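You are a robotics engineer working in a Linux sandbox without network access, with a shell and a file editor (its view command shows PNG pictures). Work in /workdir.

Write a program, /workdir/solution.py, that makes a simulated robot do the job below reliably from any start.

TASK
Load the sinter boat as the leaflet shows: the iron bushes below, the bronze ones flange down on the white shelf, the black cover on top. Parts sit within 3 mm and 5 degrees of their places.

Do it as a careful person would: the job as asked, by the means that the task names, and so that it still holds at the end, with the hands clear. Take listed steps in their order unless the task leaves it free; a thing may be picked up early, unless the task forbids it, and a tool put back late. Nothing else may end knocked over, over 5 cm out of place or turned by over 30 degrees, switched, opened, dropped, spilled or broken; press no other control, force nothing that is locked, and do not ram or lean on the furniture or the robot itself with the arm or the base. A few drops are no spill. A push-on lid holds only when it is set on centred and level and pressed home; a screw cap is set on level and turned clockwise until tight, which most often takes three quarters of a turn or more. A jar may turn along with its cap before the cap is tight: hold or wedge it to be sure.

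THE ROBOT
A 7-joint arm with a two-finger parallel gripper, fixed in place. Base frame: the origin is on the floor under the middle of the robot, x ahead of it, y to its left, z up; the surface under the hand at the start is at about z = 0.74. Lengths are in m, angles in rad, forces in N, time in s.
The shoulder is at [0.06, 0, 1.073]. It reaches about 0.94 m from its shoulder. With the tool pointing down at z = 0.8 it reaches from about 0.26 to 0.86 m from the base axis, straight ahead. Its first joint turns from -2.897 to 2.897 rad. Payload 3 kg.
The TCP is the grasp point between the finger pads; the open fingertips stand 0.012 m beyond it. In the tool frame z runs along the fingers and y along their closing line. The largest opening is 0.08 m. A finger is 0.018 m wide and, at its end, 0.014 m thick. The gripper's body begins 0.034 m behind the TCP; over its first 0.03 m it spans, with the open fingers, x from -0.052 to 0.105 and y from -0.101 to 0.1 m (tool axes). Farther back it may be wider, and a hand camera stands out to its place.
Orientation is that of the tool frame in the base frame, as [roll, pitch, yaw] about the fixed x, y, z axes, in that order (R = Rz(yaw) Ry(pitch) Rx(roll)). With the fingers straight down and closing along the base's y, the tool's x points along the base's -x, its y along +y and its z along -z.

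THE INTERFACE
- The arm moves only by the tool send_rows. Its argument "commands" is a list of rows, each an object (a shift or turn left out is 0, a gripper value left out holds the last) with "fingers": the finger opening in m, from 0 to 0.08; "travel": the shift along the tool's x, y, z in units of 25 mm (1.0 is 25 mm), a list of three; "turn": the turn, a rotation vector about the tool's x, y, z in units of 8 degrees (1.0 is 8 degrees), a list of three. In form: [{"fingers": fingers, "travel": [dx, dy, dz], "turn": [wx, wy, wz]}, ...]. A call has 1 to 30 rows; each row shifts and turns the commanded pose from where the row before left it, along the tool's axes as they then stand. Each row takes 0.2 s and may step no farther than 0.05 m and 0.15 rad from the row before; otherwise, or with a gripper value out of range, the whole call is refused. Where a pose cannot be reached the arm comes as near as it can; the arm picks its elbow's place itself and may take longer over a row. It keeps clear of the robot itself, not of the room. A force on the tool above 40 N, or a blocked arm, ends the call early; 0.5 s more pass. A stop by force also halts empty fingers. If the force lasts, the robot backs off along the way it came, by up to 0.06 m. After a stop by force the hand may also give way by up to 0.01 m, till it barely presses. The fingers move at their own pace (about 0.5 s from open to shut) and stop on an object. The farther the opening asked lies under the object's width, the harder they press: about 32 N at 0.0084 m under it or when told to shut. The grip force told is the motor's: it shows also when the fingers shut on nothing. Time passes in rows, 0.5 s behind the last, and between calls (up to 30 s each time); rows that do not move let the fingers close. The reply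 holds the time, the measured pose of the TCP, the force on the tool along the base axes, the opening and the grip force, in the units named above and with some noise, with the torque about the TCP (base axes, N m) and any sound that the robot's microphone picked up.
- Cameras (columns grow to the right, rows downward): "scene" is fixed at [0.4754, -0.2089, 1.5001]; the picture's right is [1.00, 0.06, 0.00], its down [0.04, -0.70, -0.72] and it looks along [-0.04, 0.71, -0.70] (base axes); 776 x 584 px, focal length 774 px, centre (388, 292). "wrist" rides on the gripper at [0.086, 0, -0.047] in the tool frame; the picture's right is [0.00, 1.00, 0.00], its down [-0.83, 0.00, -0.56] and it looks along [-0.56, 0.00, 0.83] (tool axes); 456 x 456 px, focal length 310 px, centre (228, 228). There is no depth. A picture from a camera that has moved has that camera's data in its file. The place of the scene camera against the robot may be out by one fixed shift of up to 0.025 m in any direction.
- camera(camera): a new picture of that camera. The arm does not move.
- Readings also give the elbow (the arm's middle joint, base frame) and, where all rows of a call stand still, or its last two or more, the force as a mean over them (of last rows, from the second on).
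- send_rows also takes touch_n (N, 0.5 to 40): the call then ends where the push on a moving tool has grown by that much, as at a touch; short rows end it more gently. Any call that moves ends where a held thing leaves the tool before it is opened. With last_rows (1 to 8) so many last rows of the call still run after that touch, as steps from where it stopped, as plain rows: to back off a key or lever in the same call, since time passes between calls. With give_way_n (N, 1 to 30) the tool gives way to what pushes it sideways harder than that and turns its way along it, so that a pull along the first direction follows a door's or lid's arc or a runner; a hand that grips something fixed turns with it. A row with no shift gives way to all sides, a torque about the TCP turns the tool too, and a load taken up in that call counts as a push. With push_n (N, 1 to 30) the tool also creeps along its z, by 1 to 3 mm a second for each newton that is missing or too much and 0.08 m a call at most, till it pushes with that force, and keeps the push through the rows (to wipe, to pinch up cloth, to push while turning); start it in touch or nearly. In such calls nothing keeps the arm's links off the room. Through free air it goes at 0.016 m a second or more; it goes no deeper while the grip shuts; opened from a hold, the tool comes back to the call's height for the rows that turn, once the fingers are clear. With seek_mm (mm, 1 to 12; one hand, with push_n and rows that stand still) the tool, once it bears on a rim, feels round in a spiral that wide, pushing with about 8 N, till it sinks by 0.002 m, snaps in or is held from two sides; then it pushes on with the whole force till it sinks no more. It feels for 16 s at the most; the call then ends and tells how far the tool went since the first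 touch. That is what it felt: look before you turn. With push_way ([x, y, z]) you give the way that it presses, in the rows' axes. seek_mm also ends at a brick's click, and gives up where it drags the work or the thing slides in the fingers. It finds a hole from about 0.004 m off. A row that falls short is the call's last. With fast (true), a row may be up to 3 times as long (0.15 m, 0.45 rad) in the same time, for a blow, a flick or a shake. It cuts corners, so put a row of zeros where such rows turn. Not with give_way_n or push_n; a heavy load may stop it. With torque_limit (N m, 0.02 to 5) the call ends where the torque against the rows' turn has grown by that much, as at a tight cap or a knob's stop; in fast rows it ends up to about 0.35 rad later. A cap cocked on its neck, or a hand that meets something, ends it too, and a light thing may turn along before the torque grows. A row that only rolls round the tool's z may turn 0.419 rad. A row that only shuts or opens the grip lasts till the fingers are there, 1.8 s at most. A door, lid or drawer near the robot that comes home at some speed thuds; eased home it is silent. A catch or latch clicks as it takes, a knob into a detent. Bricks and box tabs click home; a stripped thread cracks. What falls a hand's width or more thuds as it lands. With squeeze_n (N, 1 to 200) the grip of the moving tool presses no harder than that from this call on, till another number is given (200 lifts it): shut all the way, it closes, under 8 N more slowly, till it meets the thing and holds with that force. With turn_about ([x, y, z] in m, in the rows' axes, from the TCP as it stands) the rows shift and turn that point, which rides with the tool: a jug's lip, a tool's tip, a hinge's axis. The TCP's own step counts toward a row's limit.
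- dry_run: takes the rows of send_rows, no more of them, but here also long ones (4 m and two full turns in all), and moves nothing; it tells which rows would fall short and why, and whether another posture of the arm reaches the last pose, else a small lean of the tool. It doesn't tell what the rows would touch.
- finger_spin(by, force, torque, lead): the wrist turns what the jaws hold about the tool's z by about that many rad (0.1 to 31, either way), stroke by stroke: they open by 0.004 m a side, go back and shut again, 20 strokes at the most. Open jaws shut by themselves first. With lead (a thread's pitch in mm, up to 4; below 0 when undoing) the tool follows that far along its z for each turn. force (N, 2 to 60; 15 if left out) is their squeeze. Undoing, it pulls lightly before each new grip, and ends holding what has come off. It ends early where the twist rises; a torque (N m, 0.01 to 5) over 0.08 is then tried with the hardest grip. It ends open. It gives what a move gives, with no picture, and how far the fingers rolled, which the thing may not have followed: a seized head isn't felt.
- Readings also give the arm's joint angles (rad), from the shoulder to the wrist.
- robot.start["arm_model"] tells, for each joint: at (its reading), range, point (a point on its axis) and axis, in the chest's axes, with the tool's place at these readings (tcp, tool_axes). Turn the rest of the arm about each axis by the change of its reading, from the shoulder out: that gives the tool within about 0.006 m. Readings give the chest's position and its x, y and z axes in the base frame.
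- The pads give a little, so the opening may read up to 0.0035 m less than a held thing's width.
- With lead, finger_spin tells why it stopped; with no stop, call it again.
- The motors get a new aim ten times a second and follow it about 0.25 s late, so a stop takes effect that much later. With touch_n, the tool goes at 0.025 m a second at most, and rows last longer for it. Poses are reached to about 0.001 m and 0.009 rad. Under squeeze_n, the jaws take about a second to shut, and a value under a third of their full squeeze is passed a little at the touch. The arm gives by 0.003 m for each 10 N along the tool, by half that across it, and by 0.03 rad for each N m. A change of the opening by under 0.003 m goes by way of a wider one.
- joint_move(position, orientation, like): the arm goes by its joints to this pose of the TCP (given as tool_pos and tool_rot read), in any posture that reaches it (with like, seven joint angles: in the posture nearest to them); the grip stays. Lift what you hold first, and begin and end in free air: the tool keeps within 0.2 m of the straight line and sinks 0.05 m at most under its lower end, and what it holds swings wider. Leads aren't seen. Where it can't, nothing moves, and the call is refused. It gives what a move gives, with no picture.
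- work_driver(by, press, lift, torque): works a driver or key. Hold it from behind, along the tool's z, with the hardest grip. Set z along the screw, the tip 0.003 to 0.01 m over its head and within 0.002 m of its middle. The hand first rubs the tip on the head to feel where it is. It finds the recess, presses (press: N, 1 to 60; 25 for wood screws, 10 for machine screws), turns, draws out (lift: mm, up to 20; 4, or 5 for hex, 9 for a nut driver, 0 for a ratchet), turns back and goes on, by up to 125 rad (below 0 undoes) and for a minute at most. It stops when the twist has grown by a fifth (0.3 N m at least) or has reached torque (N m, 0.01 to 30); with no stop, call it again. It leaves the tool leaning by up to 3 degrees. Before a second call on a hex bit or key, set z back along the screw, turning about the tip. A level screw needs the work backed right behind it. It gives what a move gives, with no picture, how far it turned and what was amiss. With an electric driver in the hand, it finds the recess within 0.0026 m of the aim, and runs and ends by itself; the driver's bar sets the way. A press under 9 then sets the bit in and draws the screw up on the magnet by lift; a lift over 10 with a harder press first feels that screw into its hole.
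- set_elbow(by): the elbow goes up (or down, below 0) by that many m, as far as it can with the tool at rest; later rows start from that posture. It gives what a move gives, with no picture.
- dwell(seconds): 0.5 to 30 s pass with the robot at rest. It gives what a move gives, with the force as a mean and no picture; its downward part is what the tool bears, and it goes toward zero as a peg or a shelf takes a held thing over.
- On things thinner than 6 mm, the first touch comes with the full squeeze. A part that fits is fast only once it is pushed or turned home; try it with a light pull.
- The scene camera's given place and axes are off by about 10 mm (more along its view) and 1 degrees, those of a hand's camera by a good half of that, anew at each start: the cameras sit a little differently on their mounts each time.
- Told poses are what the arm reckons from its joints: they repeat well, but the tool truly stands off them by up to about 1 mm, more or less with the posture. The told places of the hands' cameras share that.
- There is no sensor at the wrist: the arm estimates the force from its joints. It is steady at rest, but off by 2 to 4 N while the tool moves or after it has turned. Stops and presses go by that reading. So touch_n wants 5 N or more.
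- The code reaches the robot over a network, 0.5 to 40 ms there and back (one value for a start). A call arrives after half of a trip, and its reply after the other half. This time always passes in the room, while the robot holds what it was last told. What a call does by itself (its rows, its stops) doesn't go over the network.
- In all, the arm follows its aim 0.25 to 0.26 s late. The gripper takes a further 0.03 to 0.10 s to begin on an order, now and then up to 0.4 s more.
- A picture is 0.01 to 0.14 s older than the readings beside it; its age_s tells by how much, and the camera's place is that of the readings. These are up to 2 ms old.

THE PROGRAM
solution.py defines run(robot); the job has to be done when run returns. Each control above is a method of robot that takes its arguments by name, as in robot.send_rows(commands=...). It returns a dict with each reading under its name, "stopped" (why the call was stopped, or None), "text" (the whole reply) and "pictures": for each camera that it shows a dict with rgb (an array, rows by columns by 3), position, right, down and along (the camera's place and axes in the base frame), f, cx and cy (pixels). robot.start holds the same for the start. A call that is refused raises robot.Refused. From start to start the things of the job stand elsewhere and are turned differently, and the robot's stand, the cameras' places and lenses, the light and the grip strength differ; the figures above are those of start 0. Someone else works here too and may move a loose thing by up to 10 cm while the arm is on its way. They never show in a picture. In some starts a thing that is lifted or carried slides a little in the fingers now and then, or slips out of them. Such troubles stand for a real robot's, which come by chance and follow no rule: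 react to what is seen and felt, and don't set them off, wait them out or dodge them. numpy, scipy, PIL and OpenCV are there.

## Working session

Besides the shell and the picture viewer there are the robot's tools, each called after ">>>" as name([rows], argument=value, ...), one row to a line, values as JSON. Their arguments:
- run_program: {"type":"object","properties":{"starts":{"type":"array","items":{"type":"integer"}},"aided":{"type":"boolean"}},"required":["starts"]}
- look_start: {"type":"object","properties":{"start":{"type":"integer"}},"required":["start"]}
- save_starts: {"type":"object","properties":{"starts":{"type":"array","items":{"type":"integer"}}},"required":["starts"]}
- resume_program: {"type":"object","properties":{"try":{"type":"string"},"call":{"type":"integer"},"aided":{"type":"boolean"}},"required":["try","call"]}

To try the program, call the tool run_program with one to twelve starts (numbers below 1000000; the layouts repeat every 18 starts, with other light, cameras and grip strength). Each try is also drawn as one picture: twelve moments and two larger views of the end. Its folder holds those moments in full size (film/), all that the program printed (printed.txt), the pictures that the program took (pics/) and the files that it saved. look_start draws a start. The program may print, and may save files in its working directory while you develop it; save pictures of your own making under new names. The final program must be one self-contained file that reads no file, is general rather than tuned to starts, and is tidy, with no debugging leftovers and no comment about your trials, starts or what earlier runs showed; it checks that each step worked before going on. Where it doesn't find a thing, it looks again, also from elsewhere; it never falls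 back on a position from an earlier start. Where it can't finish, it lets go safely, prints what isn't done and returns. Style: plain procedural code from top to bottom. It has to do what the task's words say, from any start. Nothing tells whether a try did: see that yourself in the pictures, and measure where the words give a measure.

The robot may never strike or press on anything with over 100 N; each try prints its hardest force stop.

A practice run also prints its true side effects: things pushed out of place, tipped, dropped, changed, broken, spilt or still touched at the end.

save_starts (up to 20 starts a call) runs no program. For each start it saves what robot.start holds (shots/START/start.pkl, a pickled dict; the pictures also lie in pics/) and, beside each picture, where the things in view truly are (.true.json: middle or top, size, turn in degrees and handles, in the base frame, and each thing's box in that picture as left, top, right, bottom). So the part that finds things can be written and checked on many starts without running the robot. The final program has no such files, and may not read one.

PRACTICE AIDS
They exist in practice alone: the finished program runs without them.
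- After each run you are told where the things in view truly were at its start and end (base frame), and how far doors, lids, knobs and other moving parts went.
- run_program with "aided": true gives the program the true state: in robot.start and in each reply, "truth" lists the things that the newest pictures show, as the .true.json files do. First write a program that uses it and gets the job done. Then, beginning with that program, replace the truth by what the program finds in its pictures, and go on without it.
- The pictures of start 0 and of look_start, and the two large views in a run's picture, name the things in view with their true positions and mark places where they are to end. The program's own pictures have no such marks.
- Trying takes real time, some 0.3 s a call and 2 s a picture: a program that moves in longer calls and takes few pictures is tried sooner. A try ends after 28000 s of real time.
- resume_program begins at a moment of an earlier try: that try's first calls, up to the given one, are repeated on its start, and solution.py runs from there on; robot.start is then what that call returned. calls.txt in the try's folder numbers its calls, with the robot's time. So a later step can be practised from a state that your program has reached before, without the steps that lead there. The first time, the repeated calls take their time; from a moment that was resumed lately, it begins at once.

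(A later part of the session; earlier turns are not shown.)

```bash
cd /workdir && cat src/f_arm.py src/g_plan.py
```

```text
# ---------------------------------------------------------------- the arm

DOWN = np.diag([-1.0, 1.0, -1.0])
SPIN_RANGE = (-1.9, 3.5)
WRIST = (0.2067, 0.088)  # the wrist's middle lies so far behind the TCP, and so far off the tool's axis
STRETCH = 0.719  # and at most so far from the shoulder
arm = {}


class Trouble(Exception):
    """A step did not go as planned."""


def read(reply):
    arm["tool"] = pose(reply["tool_pos"], Rotation.from_euler("xyz", reply["tool_rot"]).as_matrix())
    arm["opening"] = reply["grip_width"]
    arm["force"] = np.array(reply["contact_force"])
    arm["joints"] = np.array(reply["joint angles"])


def connect(robot):
    model, chest = robot.start["arm_model"], robot.start["chest position"]
    arm.clear()
    arm.update(robot=robot, held=None, rest=np.array(model["at"]), limits=np.array(model["range"]),
               points=np.array(model["point"]) + chest, axes=unit(np.array(model["axis"])))
    read(robot.start)
    arm["home"] = arm["aim"] = arm["tool"]
    arm["shoulder"] = arm["points"][1]
    lens = make_view(robot.start["pictures"]["wrist"])
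    arm["lens"] = pose(within(arm["tool"], lens["given_pos"]), arm["tool"]["rot"].T @ lens["given_rot"])


def forward(joints):
    """The tool's pose at these joint angles, and its rates of change with them."""
    rot, shift, points, axes = np.eye(3), np.zeros(3), [], []
    for point, axis, angle in zip(arm["points"], arm["axes"], joints - arm["rest"]):
        points.append(rot @ point + shift)
        axes.append(rot @ axis)
        rot = rot @ turn(axis * angle)
        shift = points[-1] - rot @ point
    tool = pose(rot @ arm["home"]["pos"] + shift, rot @ arm["home"]["rot"])
    return tool, np.hstack([np.cross(axes, tool["pos"] - points), axes]).T


def to_polar(tool):
    """A pose as bearing, radius, height, spin and the two parts of its slant."""
    out = tool["pos"] - arm["shoulder"]
    bearing = heading(out)
    rot = about_z(-bearing) @ tool["rot"] @ DOWN.T
    axis = np.cross(UP, rot[:, 2])
    slant = unit(axis) * np.arctan2(norm(axis), rot[2, 2])
    half = np.mean(SPIN_RANGE)
    spin = half + wrap(heading((turn(-slant) @ rot)[:, 0]) - half)
    return np.array([bearing, norm(out[:2]), tool["pos"][2], spin, slant[0], slant[1]])


def from_polar(bearing, radius, height, spin=0.0, slant_side=0.0, slant_in=0.0):
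    pos = arm["shoulder"] * [1, 1, 0] + about_z(bearing) @ [radius, 0, height]
    return pose(pos, about_z(bearing) @ turn([slant_side, slant_in, 0]) @ about_z(spin) @ DOWN)


def spare_reach(tool):
    """How much farther the wrist could go from the shoulder."""
    to_wrist = tool["pos"] - WRIST[0] * tool["rot"][:, 2] - arm["shoulder"]
    along = to_wrist @ tool["rot"][:, 2]
    return STRETCH - np.hypot(np.sqrt(to_wrist @ to_wrist - along ** 2) - WRIST[1], along)


def in_reach(tool):
    bearing, radius, _, spin, _, _ = to_polar(tool)
    if not SPIN_RANGE[0] < spin < SPIN_RANGE[1] or radius < 0.24 or spare_reach(tool) < 0:
        return False
    low, high = arm["limits"].T + [[0.04], [-0.04]]
    joints = np.array([bearing, 2.2 * radius - 0.9, 0, 3.2 - 2.4 * radius, 0, 1.4, -spin])
    scale = np.array([1, 1, 1, 0.25, 0.25, 0.25])
    free = np.array([1, 1, 0.5, 1, 1, 1, 1])
    for _ in range(40):
        now, rates = forward(joints)
        miss = np.r_[tool["pos"] - now["pos"], turn_between(now["rot"], tool["rot"])] * scale
        if norm(miss) < 0.0005:
            return True
        rates = rates * scale[:, None] * free
        step = free * (rates.T @ np.linalg.solve(rates @ rates.T + (1e-5 + 0.02 * norm(miss)) * np.eye(6), miss))
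        joints = np.clip(joints + step / max(1, 2 * np.abs(step).max()), low, high)
    return False


def between(a, b, step=0.04, angle=0.13):
    """Poses from a to b: a straight line for short ways, an arc round the robot for long ones."""
    way, twist = b["pos"] - a["pos"], turn_between(a["rot"], b["rot"])
    if norm(way[:2]) < 0.12 and norm(twist) < 0.25:
        n = int(max(norm(way) / step, norm(twist) / angle)) + 1
        return [pose(a["pos"] + way * k / n, turn(twist * k / n) @ a["rot"]) for k in range(1, n + 1)]
    p, q = to_polar(a), to_polar(b)
    change = np.abs(q - p)
    length = norm(change[:3] * [max(p[1], q[1]), 1, 1])
    n = int(max(length / step, (change[0] + change[3] + norm(change[4:])) / angle)) + 1
    return [from_polar(*(p + (q - p) * k / n)) for k in range(1, n + 1)]


def rows_through(poses, last):
    rows = []
    for nxt in poses:
        rows.append({"travel": (within(last, nxt["pos"]) / 0.025).tolist(),
                     "turn": (turn_between(last["rot"], nxt["rot"]) @ last["rot"] / np.radians(8)).tolist()})
        last = nxt
    return rows


def send(poses, fingers=None, from_row=0, **options):
    """Moves the tool through the poses; tells why it stopped early, or None."""
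    for first in range(0, len(poses), 30):
        part = poses[first:first + 30]
        rows = rows_through(part, arm["aim"])
        if fingers is not None and 0 <= from_row - first < 30:
            rows[from_row - first]["fingers"] = float(fingers)
        reply = arm["robot"].send_rows(commands=rows, **options)
        read(reply)
        miss = arm["tool"]["pos"] - part[-1]["pos"]
        twist = turn_between(part[-1]["rot"], arm["tool"]["rot"])
        if reply["stopped"] or norm(miss) > 0.012:
            arm["aim"] = arm["tool"]
            return reply["stopped"] or "fell short"
        arm["aim"] = pose(part[-1]["pos"] + 0.25 * miss, turn(0.25 * twist) @ part[-1]["rot"])
    return None


def move(poses, fingers=None, from_row=0):
    why = send(poses + poses[-1:], fingers, from_row)
    if why:
        raise Trouble("a move stopped: %s" % why)


def straight(goal, step=0.03):
    move(between(arm["aim"], goal, step))


def feel(goal, force=7.0):
    """Moves the tool slowly in a line until it is there or touches; tells how far it fell short."""
    send(between(arm["aim"], goal, 0.004), touch_n=force)
    return norm(goal["pos"] - arm["tool"]["pos"])


def set_fingers(opening):
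    send([arm["aim"]] * 2, opening)


def snap():
    """A picture of the hand camera."""
    picture = arm["robot"].camera(camera="wrist")["pictures"]["wrist"]
    view = make_view(picture, arm["opening"])
    rot = view["given_rot"] @ arm["lens"]["rot"].T
    view["tool"] = pose(view["given_pos"] - rot @ arm["lens"]["pos"], rot)
    return view

# ---------------------------------------------------------------- planning

world = {"fixed": [], "loose": [], "loaded": []}
SIGNS = np.array([(x, y, z) for x in (-1, 1) for y in (-1, 1) for z in (-1, 1)])
# A gap to a flat support may be smaller than others; the leaflet is given a wide berth.
TRUST = {"table": 4, "tray": 4, "fixture": 2, "boat": 2, "rest": 2, "leaflet": 0.4}
GRIP_HEIGHTS = {"iron": (0.020, 0.024), "bronze": (0.0185, 0.021), "prop": (0.033, 0.039)}
EASY_SPIN = np.pi / 2


def things(*but):
    return [body for group in world.values() for body in group if not any(body is b for b in but)]


@functools.lru_cache(maxsize=None)
def rims(kind):
    """Points along a shape's edges and round its rods, in its own axes."""
    points, t = [], np.arange(16) * np.pi / 8
    for x, y, z0, z1, radius in solids(kind, "rods"):
        for z in np.linspace(z0, z1, int((z1 - z0) / 0.009) + 2):
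            points.append(np.column_stack([x + radius * np.cos(t), y + radius * np.sin(t), z + 0 * t]))
    for x, y, z0, z1, hx, hy in solids(kind, "blocks"):
        corners = [(x - hx, y - hy), (x + hx, y - hy), (x + hx, y + hy), (x - hx, y + hy)]
        for a, b in zip(corners, corners[1:] + corners[:1]):
            for z in (z0, z1) if kind in FLAT else (z1,):
                points.append(np.linspace(a + (z,), b + (z,), int(norm(np.subtract(a, b)) / 0.006) + 2))
    return np.concatenate(points)


@functools.lru_cache(maxsize=64)
def hand_shape(opening):
    """Middles, half sizes and corners of the hand's boxes, with a margin round its body."""
    boxes = hand_boxes(opening)
    middles, halves = boxes.mean(1), (boxes[:, 1] - boxes[:, 0]) / 2
    halves[6:] += 0.002
    return middles, halves, (middles[:, None] + halves[:, None] * SIGNS).reshape(-1, 3)


def room(tool, opening, bodies):
    """The hand's least gap to the table and the bodies, each weighed by its trust."""
    middles, halves, corners = hand_shape(opening)
    corners = at(tool, corners)
    lowest = corners[:, 2].min()
    least = TRUST["table"] * (lowest - TABLE)
    for body in bodies:
        points = at(body, rims(body["kind"]))
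        if least > 0 and points[:, 2].max() > lowest - 0.04 and norm(body["pos"] - tool["pos"]) < 0.55:
            apart = outside(np.abs(within(tool, points)[:, None] - middles) - halves).min()
            least = min(least, TRUST.get(body["kind"], 1) * min(apart, gap(body, corners).min()))
    return least


def room_for(load, bodies):
    """The least gap between a thing and the table or the bodies."""
    points = at(load, rims(load["kind"]))
    gaps = [min(gap(body, points).min(), gap(load, at(body, rims(body["kind"]))).min())
            for body in bodies if norm(body["pos"] - load["pos"]) < 0.5]
    return min(gaps + [points[:, 2].min() - TABLE])


def crowding(space):
    return max(0.0, 1 - space / 0.008) ** 2 * 1.5


def carried(tool, grip):
    """Where a thing is, given its pose in the tool's axes."""
    return thing(grip["kind"], at(tool, grip["pos"]), tool["rot"] @ grip["rot"])


def grip_on(tool, part):
    return thing(part["kind"], within(tool, part["pos"]), tool["rot"].T @ part["rot"])


def tool_for(grip, place):
    rot = place["rot"] @ grip["rot"].T
    return pose(place["pos"] - rot @ grip["pos"], rot)


def bite(grip):
    """Where the pads meet a part: its width there, its offset between them, the length in touch."""
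    if grip["kind"] in ROUND:
        marks = [(0, 0, z, radius) for _, _, z0, z1, radius in solids(grip["kind"], "rods")
                 for z in np.arange(z0, z1, 0.001)]
    else:
        marks = [(x, y, z, 0) for x in np.arange(-0.036, 0.037, 0.004)
                 for y in (-0.027, 0.027) for z in np.arange(0, 0.009, 0.002)]
    marks = np.array(marks)
    x, y, z = at(grip, marks[:, :3]).T
    on_pads = (np.abs(x) < 0.008) & (z > -0.009) & (z < 0.011)
    if not on_pads.any():
        return 0.0, 0.0, 0.0
    sides = np.array([y + marks[:, 3], marks[:, 3] - y])[:, on_pads]
    left, right = sides.max(1)
    touching = (sides > sides.max(1, keepdims=True) - 0.0012).sum(1).min()
    return left + right, (left - right) / 2, 0.001 * touching * (left + right > 0.015)


def round_grasps(part):
    """Ways to take a bush or prop across its axis: cost, tool, and the part as it is then held."""
    ends = [part] + ([upended(part)] if part["kind"] == "iron" and lean(part) > 1 else [])
    for body in ends:
        axis = body["rot"][:, 2]
        across = np.cross(UP, axis if lean(body) > 0.1 else body["pos"] - arm["shoulder"])
        across = unit(across - axis * (across @ axis))
        for angle in np.radians(np.arange(0, 360, 15)):
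            y = turn(axis * angle) @ across
            held = thing(body["kind"], body["pos"], np.column_stack([np.cross(y, axis), y, axis]))
            for tilt in np.radians(np.arange(-136, 137, 8)):
                rot = held["rot"] @ DOWN @ turn([0, tilt, 0])
                if rot[2, 2] > -0.6 or abs(rot[2, 1]) > 0.45:
                    continue
                for k, height in enumerate(GRIP_HEIGHTS[body["kind"]]):
                    for short in (0, 0.005, 0.009, 0.012):
                        cost = 2 * abs(tilt) + 1 + rot[2, 2] + abs(rot[2, 1]) + 0.15 * k + 60 * short
                        yield cost, pose(at(held, [0, 0, height]) - short * rot[:, 2], rot), held


def plate_grasps(part):
    """Ways to take a plate across its width; those askew to it only serve to move it elsewhere."""
    for half_turn in (0, np.pi):
        held = dict(part, rot=part["rot"] @ about_z(half_turn))
        for tilt in np.radians([0, -8, 8, -16, 16, 24]):
            for skew in np.radians([0, -6, 6, -12, 12, -18, 18, -24, 24]):
                rot = held["rot"] @ turn([skew, 0, 0]) @ DOWN @ turn([0, tilt, 0])
                for x in (0, -0.012, 0.012):
                    for y in (0, -0.008, 0.008):
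                        for z in (0.006, 0.011):
                            cost = 2 * abs(tilt) + 4 * abs(skew) + 30 * abs(x) + 30 * abs(y) + 40 * z
                            yield cost, pose(at(held, [x, y, z]), rot), held


def plan_place(grip, place, opening):
    """The cost and the tool's pose for setting the held part at its place; None if there is no way."""
    options = []
    for angle in np.radians(np.arange(0, 360, 15 if grip["kind"] in ROUND else 180)):
        tool = tool_for(grip, dict(place, rot=about_z(angle) @ place["rot"]))
        options.append((0.5 * abs(np.sin(angle)) + 0.05 * abs(to_polar(tool)[3] - EASY_SPIN), tool))
    best = None
    for cost, tool in sorted(options, key=lambda option: option[0]):
        if best and cost >= best[0]:
            break
        space = room(tool, opening, things())
        if space > 0.003 and (not best or cost + crowding(space) < best[0]) and in_reach(tool):
            best = (cost + crowding(space), tool)
    return best


def plan_grasp(part, place):
    """The best way to take the part, and whether it can go straight to its place; or None."""
    others, best, placings = things(part), None, {}
    options = round_grasps(part) if part["kind"] in ROUND else plate_grasps(part)
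    for cost, tool, held in sorted(options, key=lambda option: option[0]):
        if best and cost >= best["cost"]:
            break
        spare = spare_reach(tool)
        if spare < 0.003:
            continue
        width, offset, _ = bite(grip_on(tool, held))
        for slack in (0.015, 0.008):
            opening = round(min(0.08, width + 2 * abs(offset) + slack), 3)
            lift = max(0, TABLE + 0.0013 - at(tool, hand_shape(opening)[2])[:, 2].min())
            trial = shifted(tool, lift * UP)
            grip = grip_on(trial, held)
            width, offset, touching = bite(grip)
            total = (cost + 40 * (0.015 - slack) + 60 * max(0, 0.012 - touching) + 30 * max(0, 0.02 - spare)
                     + 0.05 * abs(to_polar(trial)[3] - EASY_SPIN))
            if touching < 0.004 or lift > 0.014 or best and total >= best["cost"]:
                continue
            space = room(trial, opening, others)
            if space < 0.002 or room(trial, opening, [held]) < 0.002:
                continue
            grip["pos"][1] -= offset
            key = tuple(np.round(np.r_[grip["pos"] * 500, grip["rot"][2] * 30]))
            if key not in placings:
                square = abs(grip["rot"][1, 2]) < 0.05
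                placings[key] = square and plan_place(grip, place, round(width + 0.008, 3))
            tilt = np.arctan2(grip["rot"][0, 2], -grip["rot"][2, 2])
            detour = 3 + 5 * max(0, tilt - 0.85, -0.6 - tilt)
            total += crowding(space) + (placings[key][0] if placings[key] else detour)
            if (not best or total < best["cost"]) and in_reach(trial):
                best = {"cost": total, "tool": trial, "opening": opening, "width": width, "grip": grip,
                        "direct": bool(placings[key])}
    return best


def plan_set_down(grip, opening):
    """The tool's pose for standing the held part on a free spot of the table, as upright as can be."""
    rows, columns = np.nonzero(table["free"][::6, ::6] > 0.045)
    spots = table["corner"] + 6 * CELL * np.column_stack([columns, rows, 0 * rows])
    radius = norm((spots - arm["shoulder"])[:, :2])
    spots = spots[(radius > 0.36) & (radius < 0.7)]
    space = np.min([gap(body, spots + 0.01 * UP) for body in things()], 0)
    space = np.minimum(space, sample(table["free"], (spots - table["corner"])[:, :2] / CELL))
    spots = spots[np.argsort(0.1 * norm(spots - arm["tool"]["pos"]) - np.minimum(space, 0.11))][:150:3]
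    tilts = sorted(np.radians(np.arange(-48, 53, 2)),
                   key=lambda tilt: lean({"rot": DOWN @ turn([0, tilt, 0]) @ grip["rot"]}))
    for tilt in tilts:
        for spot in spots:
            for spin in (0, EASY_SPIN, np.pi, -EASY_SPIN):
                rot = about_z(heading(spot - arm["shoulder"]) + spin) @ DOWN @ turn([0, tilt, 0])
                tool = pose(spot - rot @ grip["pos"], rot)
                foot = at(carried(tool, grip), rims(grip["kind"]))
                tips = at(tool, hand_shape(opening)[2][:48])
                tool = shifted(tool, (TABLE - min(foot[:, 2].min(), tips[:, 2].min() - 0.001)) * UP)
                if (sample(table["free"], (foot - table["corner"])[:, :2] / CELL).min() > 0.025
                        and room(tool, opening, things()) > 0.0035
                        and room_for(shifted(carried(tool, grip), 0.02 * UP), things()) > 0.015 and in_reach(tool)):
                    return tool
    raise Trouble("no free spot on the table")


def viewpoint(point, distance, spin, unlike=()):
    """A free pose, near the given spin, from which the camera sees the point otherwise than those views."""
    bearing, options = heading(point - arm["shoulder"]), []
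    for turned in spin + np.pi / 8 * np.arange(-12, 13):
        for tilt in (0.2, 0.0, 0.45, -0.25):
            for farther in (1, 1.25, 1.6):
                rot = about_z(bearing + turned) @ DOWN @ turn([0, tilt, 0])
                ray = rot @ arm["lens"]["rot"] @ unit(np.array([0, -0.2, 1]))
                alike = sum(ray @ unit(point - camera(view)["pos"]) > 0.93 for view in unlike)
                cost = 0.3 * abs(turned - spin) + 0.8 * abs(tilt - 0.2) + farther + 2 * alike
                options.append((cost, pose(point - farther * distance * ray - rot @ arm["lens"]["pos"], rot)))
    for _, tool in sorted(options, key=lambda option: option[0]):
        if spare_reach(tool) > 0.01 and room(tool, 0.08, things()) > 0.015 and in_reach(tool):
            return tool
    raise Trouble("no place to look from")


def go(goal, fingers=None):
    """Takes the tool up, across and down to the goal, no higher than it needs to pass clear."""
    start, opening = arm["aim"], round(max(arm["opening"], fingers or 0), 3)

    def clear(tool):
        return (room(tool, opening, things()) > 0.012
                and (not arm["held"] or room_for(carried(tool, arm["held"]), things()) > 0.012))

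    for rise in (0, 0.02, 0.04, 0.06, 0.09, 0.13, 0.18, 0.25):
        for radius in (1.0, 0.6, 0.45):
            height = max(start["pos"][2], goal["pos"][2]) + rise
            ends = [shifted(tool, (height - tool["pos"][2]) * UP) for tool in (start, goal)]
            inner = [from_polar(p[0], min(p[1], radius), *p[2:]) for p in map(to_polar, ends)]
            across = [ends[0]]
            for stop in inner + ends[1:]:
                across += between(across[-1], stop)
            if all(map(clear, across)) and all(map(in_reach, across[::2])):
                up = between(start, ends[0], 0.03)
                move(up + across + between(ends[1], goal, 0.03), fingers, len(up))
                return
    raise Trouble("no clear way for the hand")
```

```bash
cd /workdir && cat src/h_look.py
```

```text
# ---------------------------------------------------------------- keeping track of things

ghosts = []


def look_at(point, distance=0.2, spin=None, unlike=(), fingers=None):
    go(viewpoint(point, distance, to_polar(arm["tool"])[3] if spin is None else spin, unlike), fingers)
    return snap()


def sweep(bearing, shift=0.0):
    """Pictures of the table to both sides of a bearing, from a near and a far arc."""
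    stops = [from_polar(bearing + a + shift, 0.42, 1.02, 0, 0, 0.2) for a in np.linspace(0.75, -0.75, 6)]
    stops += [from_polar(bearing + a - shift, 0.66, 1.0, 0, 0, 0.12) for a in np.linspace(-0.66, 0.66, 7)]
    views = []
    for stop in stops:
        if room(stop, 0.08, things()) > 0.015:
            go(stop, 0.08)
            views.append(snap())
    return views


def floor_under(point, others):
    """The height of the flat top, of the table or a thing, that lies under a point."""
    tops = [TABLE]
    for body in others:
        x, y, _ = within(body, point)
        tops += [at(body, [x, y, z1])[2] for bx, by, _, z1, hx, hy in solids(body["kind"], "blocks")
                 if abs(x - bx) < hx and abs(y - by) < hy and lean(body) < 0.1]
    return max(top for top in tops if top < point[2] or top == TABLE)


def measure(part, views):
    """The thing as the views show it near where it was; None if it is not there."""
    others, kind = things(part), part["kind"]
    if kind in MIDDLE:
        settle = settle_round if kind in ROUND else settle_plate
        body = settle(part, views, others, floor_under(middle(part), others))
    else:
        body = best_of([fit(part, views, LEVEL, others, WIDE)], views, others)
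    there = body["score"] > 0.35 and agreement(body, views[-1:], others) > 0.3
    return body if there and (kind not in MIDDLE or plausible(body, views, others)) else None


def refit(body, view, others, span=0.003):
    """A thing that stands level at a known height, moved sideways to where the view shows it."""
    near = slide_onto(body, [view], grid(span, 0.0005), others)[0]
    return best_of([fit(near, [view], SLIDING, others, NEAR)], [view], others)


def forget(body):
    for group in world.values():
        group[:] = [other for other in group if other is not body]


def missing(kind):
    return COUNT[kind] - sum(body["kind"] == kind for body in things())


def uncovered():
    """The loaded parts over which no plate lies."""
    plates = [body["pos"][2] for body in world["loaded"] if body["kind"] in FLAT]
    return [body for body in world["loaded"] if body["kind"] in ROUND and body["pos"][2] > max(plates, default=0)]


def drop_the_gone(views, area):
    """Forgets the things in the area that the views show to be no longer there."""
    for body in world["loose"] + uncovered():
        near = showing(views, body["pos"] + 0.065 * UP, things(body), 3)
        if len(near) > 1 and np.abs(body["pos"] - area[0])[:2].max() < area[1]:
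            found = measure(body, near[::-1])
            loose = any(body is other for other in world["loose"])
            if found and loose:
                body.update(found)
            elif not found or norm(found["pos"] - body["pos"]) > 0.005:
                forget(body)


def find_the_missing(views, area, least):
    """Looks for the missing things on the table, the boat and the shelf; doubts what has misled before."""
    boat = world["fixed"][0]
    levels = [(TABLE, area)]
    if norm((boat["pos"] - area[0])[:2]) < area[1] + 0.1:
        levels += [(boat["pos"][2] + z, (boat["pos"], 0.18)) for z in (BASE_TOP, SHELF_TOP, SHELF_TOP + SHOULDER)
                   if z < BASE_TOP + 0.01 or any(b["pos"][2] + 0.06 > boat["pos"][2] + z for b in world["loaded"])]
    for kind in COUNT:
        find, found = find_round if kind in ROUND else find_slab, []
        for level, where in levels if kind in MIDDLE else levels[:1]:
            if missing(kind) > sum(body["score"] > 0.6 for body in found):
                found += find(kind, views, where, things(), level)
        for body in found:
            body["score"] -= 0.15 * sum(norm(body["pos"] - ghost) < 0.02 for ghost in ghosts)
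        for body in sorted(found, key=lambda body: -body["score"]):
            twin = kind in ROUND and any(overlap(body, other) for other in things() if other["kind"] in ROUND)
            if missing(kind) and body["score"] > least and not twin:
                world["loose"].append(body)


def search(point):
    """Looks round a point from three sides and brings what is known of that place up to date."""
    out = (point - arm["shoulder"]) * [1, 1, 0]
    point = np.r_[(point - unit(out) * max(0, norm(out) - 0.82))[:2], TABLE + 0.02]
    views = []
    for _ in range(3):
        views.append(look_at(point, 0.3, unlike=views, fingers=0.08))
    drop_the_gone(views, (point, 0.18))
    find_the_missing(views, (point, 0.26), 0.35)


def search_everywhere(shift):
    boat = world["fixed"][0]
    views = sweep(heading(boat["pos"] - arm["shoulder"]), shift)
    drop_the_gone(views, (boat["pos"], 0.62))
    find_the_missing(views, (boat["pos"], 0.62), -1)


def find_the_work():
    """Finds the boat, fits the hand camera's mount on it, and finds all else that is on the table."""
    scene = make_view(arm["robot"].start["pictures"]["scene"])
    guess = find_boat(scene)
    centre = guess["pos"] if guess else at_height(scene, scene["centre"], TABLE)
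    for shift in (0, 0.15, -0.15):
        views = sweep(heading(centre - arm["shoulder"]), shift)
        boat = highest(filter(None, map(find_boat, showing(views, centre, most=2) if guess else views)))
        if boat:
            break
        guess = None
    else:
        raise Trouble("the boat was not found")
    boat = thing("boat", np.r_[boat["pos"][:2], TABLE + 0.004], about_z(heading(boat["rot"][:, 0])))
    if heading(boat["rot"].T @ (boat["pos"] - arm["shoulder"])) < 0:
        boat["rot"] = boat["rot"] @ about_z(np.pi)
    area = (boat["pos"], 0.62)
    learn_table_colour(views)
    world["fixed"] = list(filter(None, [boat, find_leaflet(views, area)]))

    close = []
    for spin, tilt, distance in ((-1.4, 0.25, 0.24), (0, -0.05, 0.22), (0, 0.45, 0.22),
                                 (1.57, 0, 0.2), (1.57, 0.45, 0.22), (3.0, 0.15, 0.22)):
        rot = about_z(heading(boat["rot"][:, 1]) + spin) @ DOWN @ turn([0, tilt, 0])
        eye = at(boat, [0, 0, 0.025]) - distance * rot @ arm["lens"]["rot"][:, 2]
        tool = pose(eye - rot @ arm["lens"]["pos"], rot)
        if in_reach(tool) and room(tool, 0.08, things()) > 0.015:
            go(tool)
            close.append(snap())
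    marks = at(boat, [(x, y, BASE_TOP) for x in (-END, 0, END) for y in (-0.03, 0, 0.03)])
    wide = [view for view in views if in_sight(view, marks).sum() >= 5]
    for span, used in ((0.021, close), (0.012, close + wide), (0.005, close + wide)):
        seen = [boat_in(view, boat, span) for view in used]
        used = [(view, body) for view, body in zip(used, seen) if body["score"] > 0.4]
        if len(used) < 3:
            raise Trouble("the boat was not seen well enough")
        boat, misfit = calibrate(boat, *zip(*used))
    if misfit > 1.5:
        raise Trouble("the pictures of the boat do not agree")
    boat = thing("boat", np.r_[boat["pos"][:2], TABLE + 0.004], about_z(heading(boat["rot"][:, 0])))
    world["fixed"] = list(filter(None, [boat, thing("fixture", boat["pos"] - 0.004 * UP, boat["rot"]),
                                        find_leaflet(views, area)]))
    bare = bare_table(views, area)
    table["corner"] = np.r_[area[0][:2] - area[1], TABLE]
    table["outline"] = table_outline(bare, table["corner"])
    table["free"] = CELL * cv2.distanceTransform(bare, cv2.DIST_L2, 3)
    find_the_missing(views + close, area, 0)
```

```bash
cd /workdir && cat src/i_job.py
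```

```text
# ---------------------------------------------------------------- the job

# kind, place along the boat, height of its foot over the boat's, and length of the peg that it goes over
STEPS = ([("iron", x, BASE_TOP, 0.016) for x in (0, -PITCH, PITCH)]
         + [("prop", x, BASE_TOP, 0.010) for x in (-END, END)]
         + [("shelf", 0, BASE_TOP + SHOULDER, 0.016)]
         + [("bronze", x, SHELF_TOP, 0.012) for x in (0, -PITCH, PITCH)]
         + [("prop", x, SHELF_TOP, 0.008) for x in (-END, END)]
         + [("cover", 0, SHELF_TOP + SHOULDER, 0.016)])
HOVER = 0.055


def place_of(step):
    boat = world["fixed"][0]
    return thing(step[0], at(boat, [step[1], 0, step[2]]), boat["rot"])


def bearers(place):
    """The things whose pegs or spigots the part at this place goes over."""
    if place["pos"][2] < TABLE + 0.03:
        return world["fixed"][:1]
    if place["kind"] == "bronze":
        return [body for body in world["loaded"] if body["kind"] == "shelf"]
    return [body for body in world["loaded"] if body["kind"] == "prop"
            and 0.03 < (place["pos"] - body["pos"])[2] < 0.06
            and (place["kind"] in FLAT or norm((place["pos"] - body["pos"])[:2]) < 0.02)]


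def sight_peg(step, view):
    """The place of a bush or prop, from its peg as this view shows it."""
    place = place_of(step)
    bearer = bearers(place)[0]
    seen = refit(bearer, view, things(bearer))
    if seen["score"] < 0.3:
        raise Trouble("the peg is not to be seen")
    way = seen["rot"][:, 0] * np.sign(seen["rot"][:, 0] @ place["rot"][:, 0])
    peg = seen["pos"] + (0 if bearer["kind"] == "prop" else step[1]) * way
    return dict(place, pos=np.r_[peg[:2], place["pos"][2]])


def sight_spigots(step):
    """The place of a plate, from its two spigots, each seen from above."""
    place = place_of(step)
    rot = place["rot"] @ about_z(np.pi) @ DOWN
    ends = []
    for prop in sorted(bearers(place), key=lambda prop: prop["pos"] @ rot[:, 0]):
        go(pose(prop["pos"] + (SHOULDER + 0.07) * UP - 0.05 * rot[:, 0], rot), 0.08)
        seen = refit(prop, snap(), things(prop))
        if seen["score"] < 0.3:
            raise Trouble("a spigot is not to be seen")
        ends.append(seen["pos"])
    return thing(step[0], np.r_[np.mean(ends, 0)[:2], place["pos"][2]], about_z(heading(ends[1] - ends[0])))


def choose(kind, place):
    """The loose part of that kind that is easiest to take; looks for it anew if none is known."""
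    for shift in (0.15, -0.15):
        if not any(body["kind"] == kind for body in world["loose"]):
            search_everywhere(shift)
    parts = [body for body in world["loose"] if body["kind"] == kind]
    if not parts:
        raise Trouble("no %s was found" % kind)
    plans = [plan_grasp(part, place) for part in parts]
    best = np.argmin([(plan["cost"] if plan else 99) - part["score"] for part, plan in zip(parts, plans)])
    return parts[best], plans[best]


def remeasure(part, views):
    """Brings the part's pose up to date; tells how far it lies from what was thought."""
    found = measure(part, views)
    if not found:
        forget(part)
        ghosts.append(part["pos"])
        raise Trouble("the %s is not where it was" % part["kind"])
    others = things(part)
    level = floor_under(middle(found), others)
    if lean(found) < 0.02 and abs(found["pos"][2] - level) < 0.003:
        found = thing(found["kind"], np.r_[found["pos"][:2], level], about_z(heading(found["rot"][:, 0])))
        found = refit(found, views[-1], others)
    off = norm(middle(found) - middle(part))
    part.update(found)
    return off


def approach(part, plan, place):
    """Measures the part closely and brings the hand over it; tells how to take it."""
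    spin = to_polar(plan["tool"])[3] if plan else np.pi
    views = [look_at(middle(part), 0.2 if part["kind"] in ROUND else 0.25, spin, fingers=0.08)]
    seen = refit(part, views[0], things(part), 0.006)
    if seen["score"] > 0.5 and lean(part) < 0.03:
        part.update(seen)
    else:
        views.append(look_at(middle(part), 0.2, spin, views))
        remeasure(part, views)
    sure = False
    for _ in range(4):
        plan = plan_grasp(part, place)
        if not plan:
            break
        go(shifted(plan["tool"], HOVER * UP), plan["opening"])
        if sure:
            return plan
        views.append(snap())
        sure = remeasure(part, views) < 0.004
    raise Trouble("no way to take the %s" % part["kind"])


def holding():
    return bool(arm["held"]) and arm["opening"] > 0.012


def in_hand(view):
    """The held part's pose in the tool's axes, as the view shows it."""
    tool = view["tool"]
    play = (0.002, 0.0002, 0.004, 0.01, 0.1, 0.01)
    body = fit(carried(tool, arm["held"]), [dict(view, margin=0.0005)], play, (), WIDE, tool["rot"])
    return grip_on(tool, body)


def has_slid(view):
    """Whether the part sits otherwise in the fingers than just after they shut."""
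    first, now = arm["first_seen"], in_hand(view)
    shift, ray = middle(now) - middle(first), unit(middle(first) - arm["lens"]["pos"])
    across = norm(shift - ray * (shift @ ray))
    swing = norm(now["rot"][:, 2] - first["rot"][:, 2])
    print("   slip", np.array([1000 * across, 1000 * shift @ ray, swing * 57.3]))
    return across > 0.0012 or swing > (0.1 if now["kind"] in ROUND else 0.015)


def take(part, plan):
    """Lowers the open hand over the part and shuts it."""
    if feel(plan["tool"]) > 0.003:
        raise Trouble("the hand touched something on its way down")
    grip = grip_on(arm["tool"], carried(plan["tool"], plan["grip"]))
    set_fingers(0.0)
    if not -0.005 < arm["opening"] - plan["width"] < 0.003:
        ghosts.append(part["pos"])
        raise Trouble("the fingers did not shut on the %s" % part["kind"])
    forget(part)
    grip["pos"][1] = plan["grip"]["pos"][1]
    arm["held"] = dict(plan["grip"], pos=grip["pos"])
    arm["first_seen"] = in_hand(snap())


def let_go():
    """Opens the fingers a little and lifts the hand clear."""
    arm["held"] = None
    set_fingers(min(0.08, arm["opening"] + 0.01))
    straight(shifted(arm["tool"], HOVER * UP))


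def set_down():
    """Stands the held part on a free spot of the table, from where it can be taken anew."""
    tool = plan_set_down(arm["held"], round(arm["opening"] + 0.01, 3))
    go(shifted(tool, 0.025 * UP))
    feel(shifted(tool, -0.005 * UP), 6)
    if not holding():
        raise Trouble("the part has slipped out")
    part = carried(arm["tool"], arm["held"])
    if lean(part) < 0.5:
        part = thing(part["kind"], np.r_[part["pos"][:2], TABLE], about_z(heading(part["rot"][:, 0])))
    world["loose"].append(dict(part, score=1.0))
    let_go()


def lower_over_peg(tool, peg):
    """Lowers the held part to its seat; where it meets the peg's top, lifts it and tries round about."""
    straight(shifted(tool, (peg + 0.008) * UP))
    for k in range(7):
        trial = shifted(tool, about_z(k * 2 * np.pi / 3 + k // 4 * np.pi / 3) @ [0.0024 if k else 0, 0, 0])
        straight(shifted(trial, (peg + 0.004) * UP))
        short = feel(shifted(trial, -0.004 * UP)) - 0.004
        if 0.002 < short < peg - 0.003:
            short = feel(shifted(trial, -0.002 * UP), 14) - 0.002
        print("   seat", 1000 * (arm["tool"]["pos"] - tool["pos"]))
        if not holding():
            raise Trouble("the part has slipped out")
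        if short < 0.003:
            return
        straight(shifted(trial, (peg + 0.004) * UP))
    raise Trouble("the %s does not go over its peg" % arm["held"]["kind"])


def sits_at(body, place):
    return body["kind"] == place["kind"] and norm(body["pos"] - place["pos"]) < 0.005 and lean(body) < 0.08


def seat(step, place):
    """Carries the held part to its place, sets it over its peg, lets go and sees that it sits there."""
    kind, _, _, peg = step
    plan = plan_place(arm["held"], place, round(arm["opening"] + 0.01, 3))
    if not plan:
        return set_down()
    go(shifted(plan[1], (peg + 0.022) * UP))
    view = snap()
    if has_slid(view):
        print("TROUBLE slid", len(REC.log) - 1)
        arm["held"] = in_hand(view)
        return set_down()
    if kind in ROUND:
        place = sight_peg(step, dict(view, held=carried(view["tool"], arm["held"])))
    print("   peg", 1000 * within(place_of(step), place["pos"]))
    lower_over_peg(shifted(plan[1], place["pos"] - carried(plan[1], arm["held"])["pos"]), peg)
    let_go()
    view = snap()
    seen = refit(place, view, things())
    if kind in FLAT:
        free = fit(seen, [view], FREE, things(), WIDE)
        print("   free", 1000 * (free["pos"] - seen["pos"]), lean(free) * 57.3)
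    print("   seen", 1000 * within(place, seen["pos"]), seen["score"])
    if seen["score"] < 0.4 or norm(seen["pos"] - place["pos"]) > 0.003:
        raise Trouble("the %s does not sit at its place" % kind)
    world["loaded"].append(seen)


def load(step):
    """One attempt at a step."""
    place = place_of(step)
    arm["site"] = place["pos"]
    for part in world["loose"]:
        if sits_at(part, place):
            forget(part)
            return world["loaded"].append(part)
    if step[0] in FLAT:
        place = sight_spigots(step)
    part, plan = choose(step[0], place)
    arm["site"] = part["pos"]
    plan = approach(part, plan, place)
    take(part, plan)
    arm["site"] = place["pos"]
    if plan["direct"]:
        seat(step, place)
    else:
        set_down()


def recover():
    """Puts down what is still held, lifts the hand clear and looks round the site of the trouble."""
    if holding():
        straight(shifted(arm["tool"], 0.025 * UP))
        set_down()
    else:
        if arm["held"]:
            arm["site"] = arm["tool"]["pos"]
        let_go()
    search(arm["site"])


def steps_left():
    return [step for step in STEPS if not any(sits_at(body, place_of(step)) for body in world["loaded"])]


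def run(robot):
    connect(robot)
    find_the_work()
    troubled, fewest, attempts = False, len(STEPS), 0
    while steps_left() and attempts < 10:
        attempts += 1
        try:
            if troubled:
                recover()
                troubled = False
            load(steps_left()[0])
        except Trouble as trouble:
            print("TROUBLE", len(REC.log) - 1, trouble)
            troubled = True
        if len(steps_left()) < fewest:
            fewest, attempts = len(steps_left()), 0
    print("Not done:" if steps_left() else "Done", [step[0] for step in steps_left()])
```

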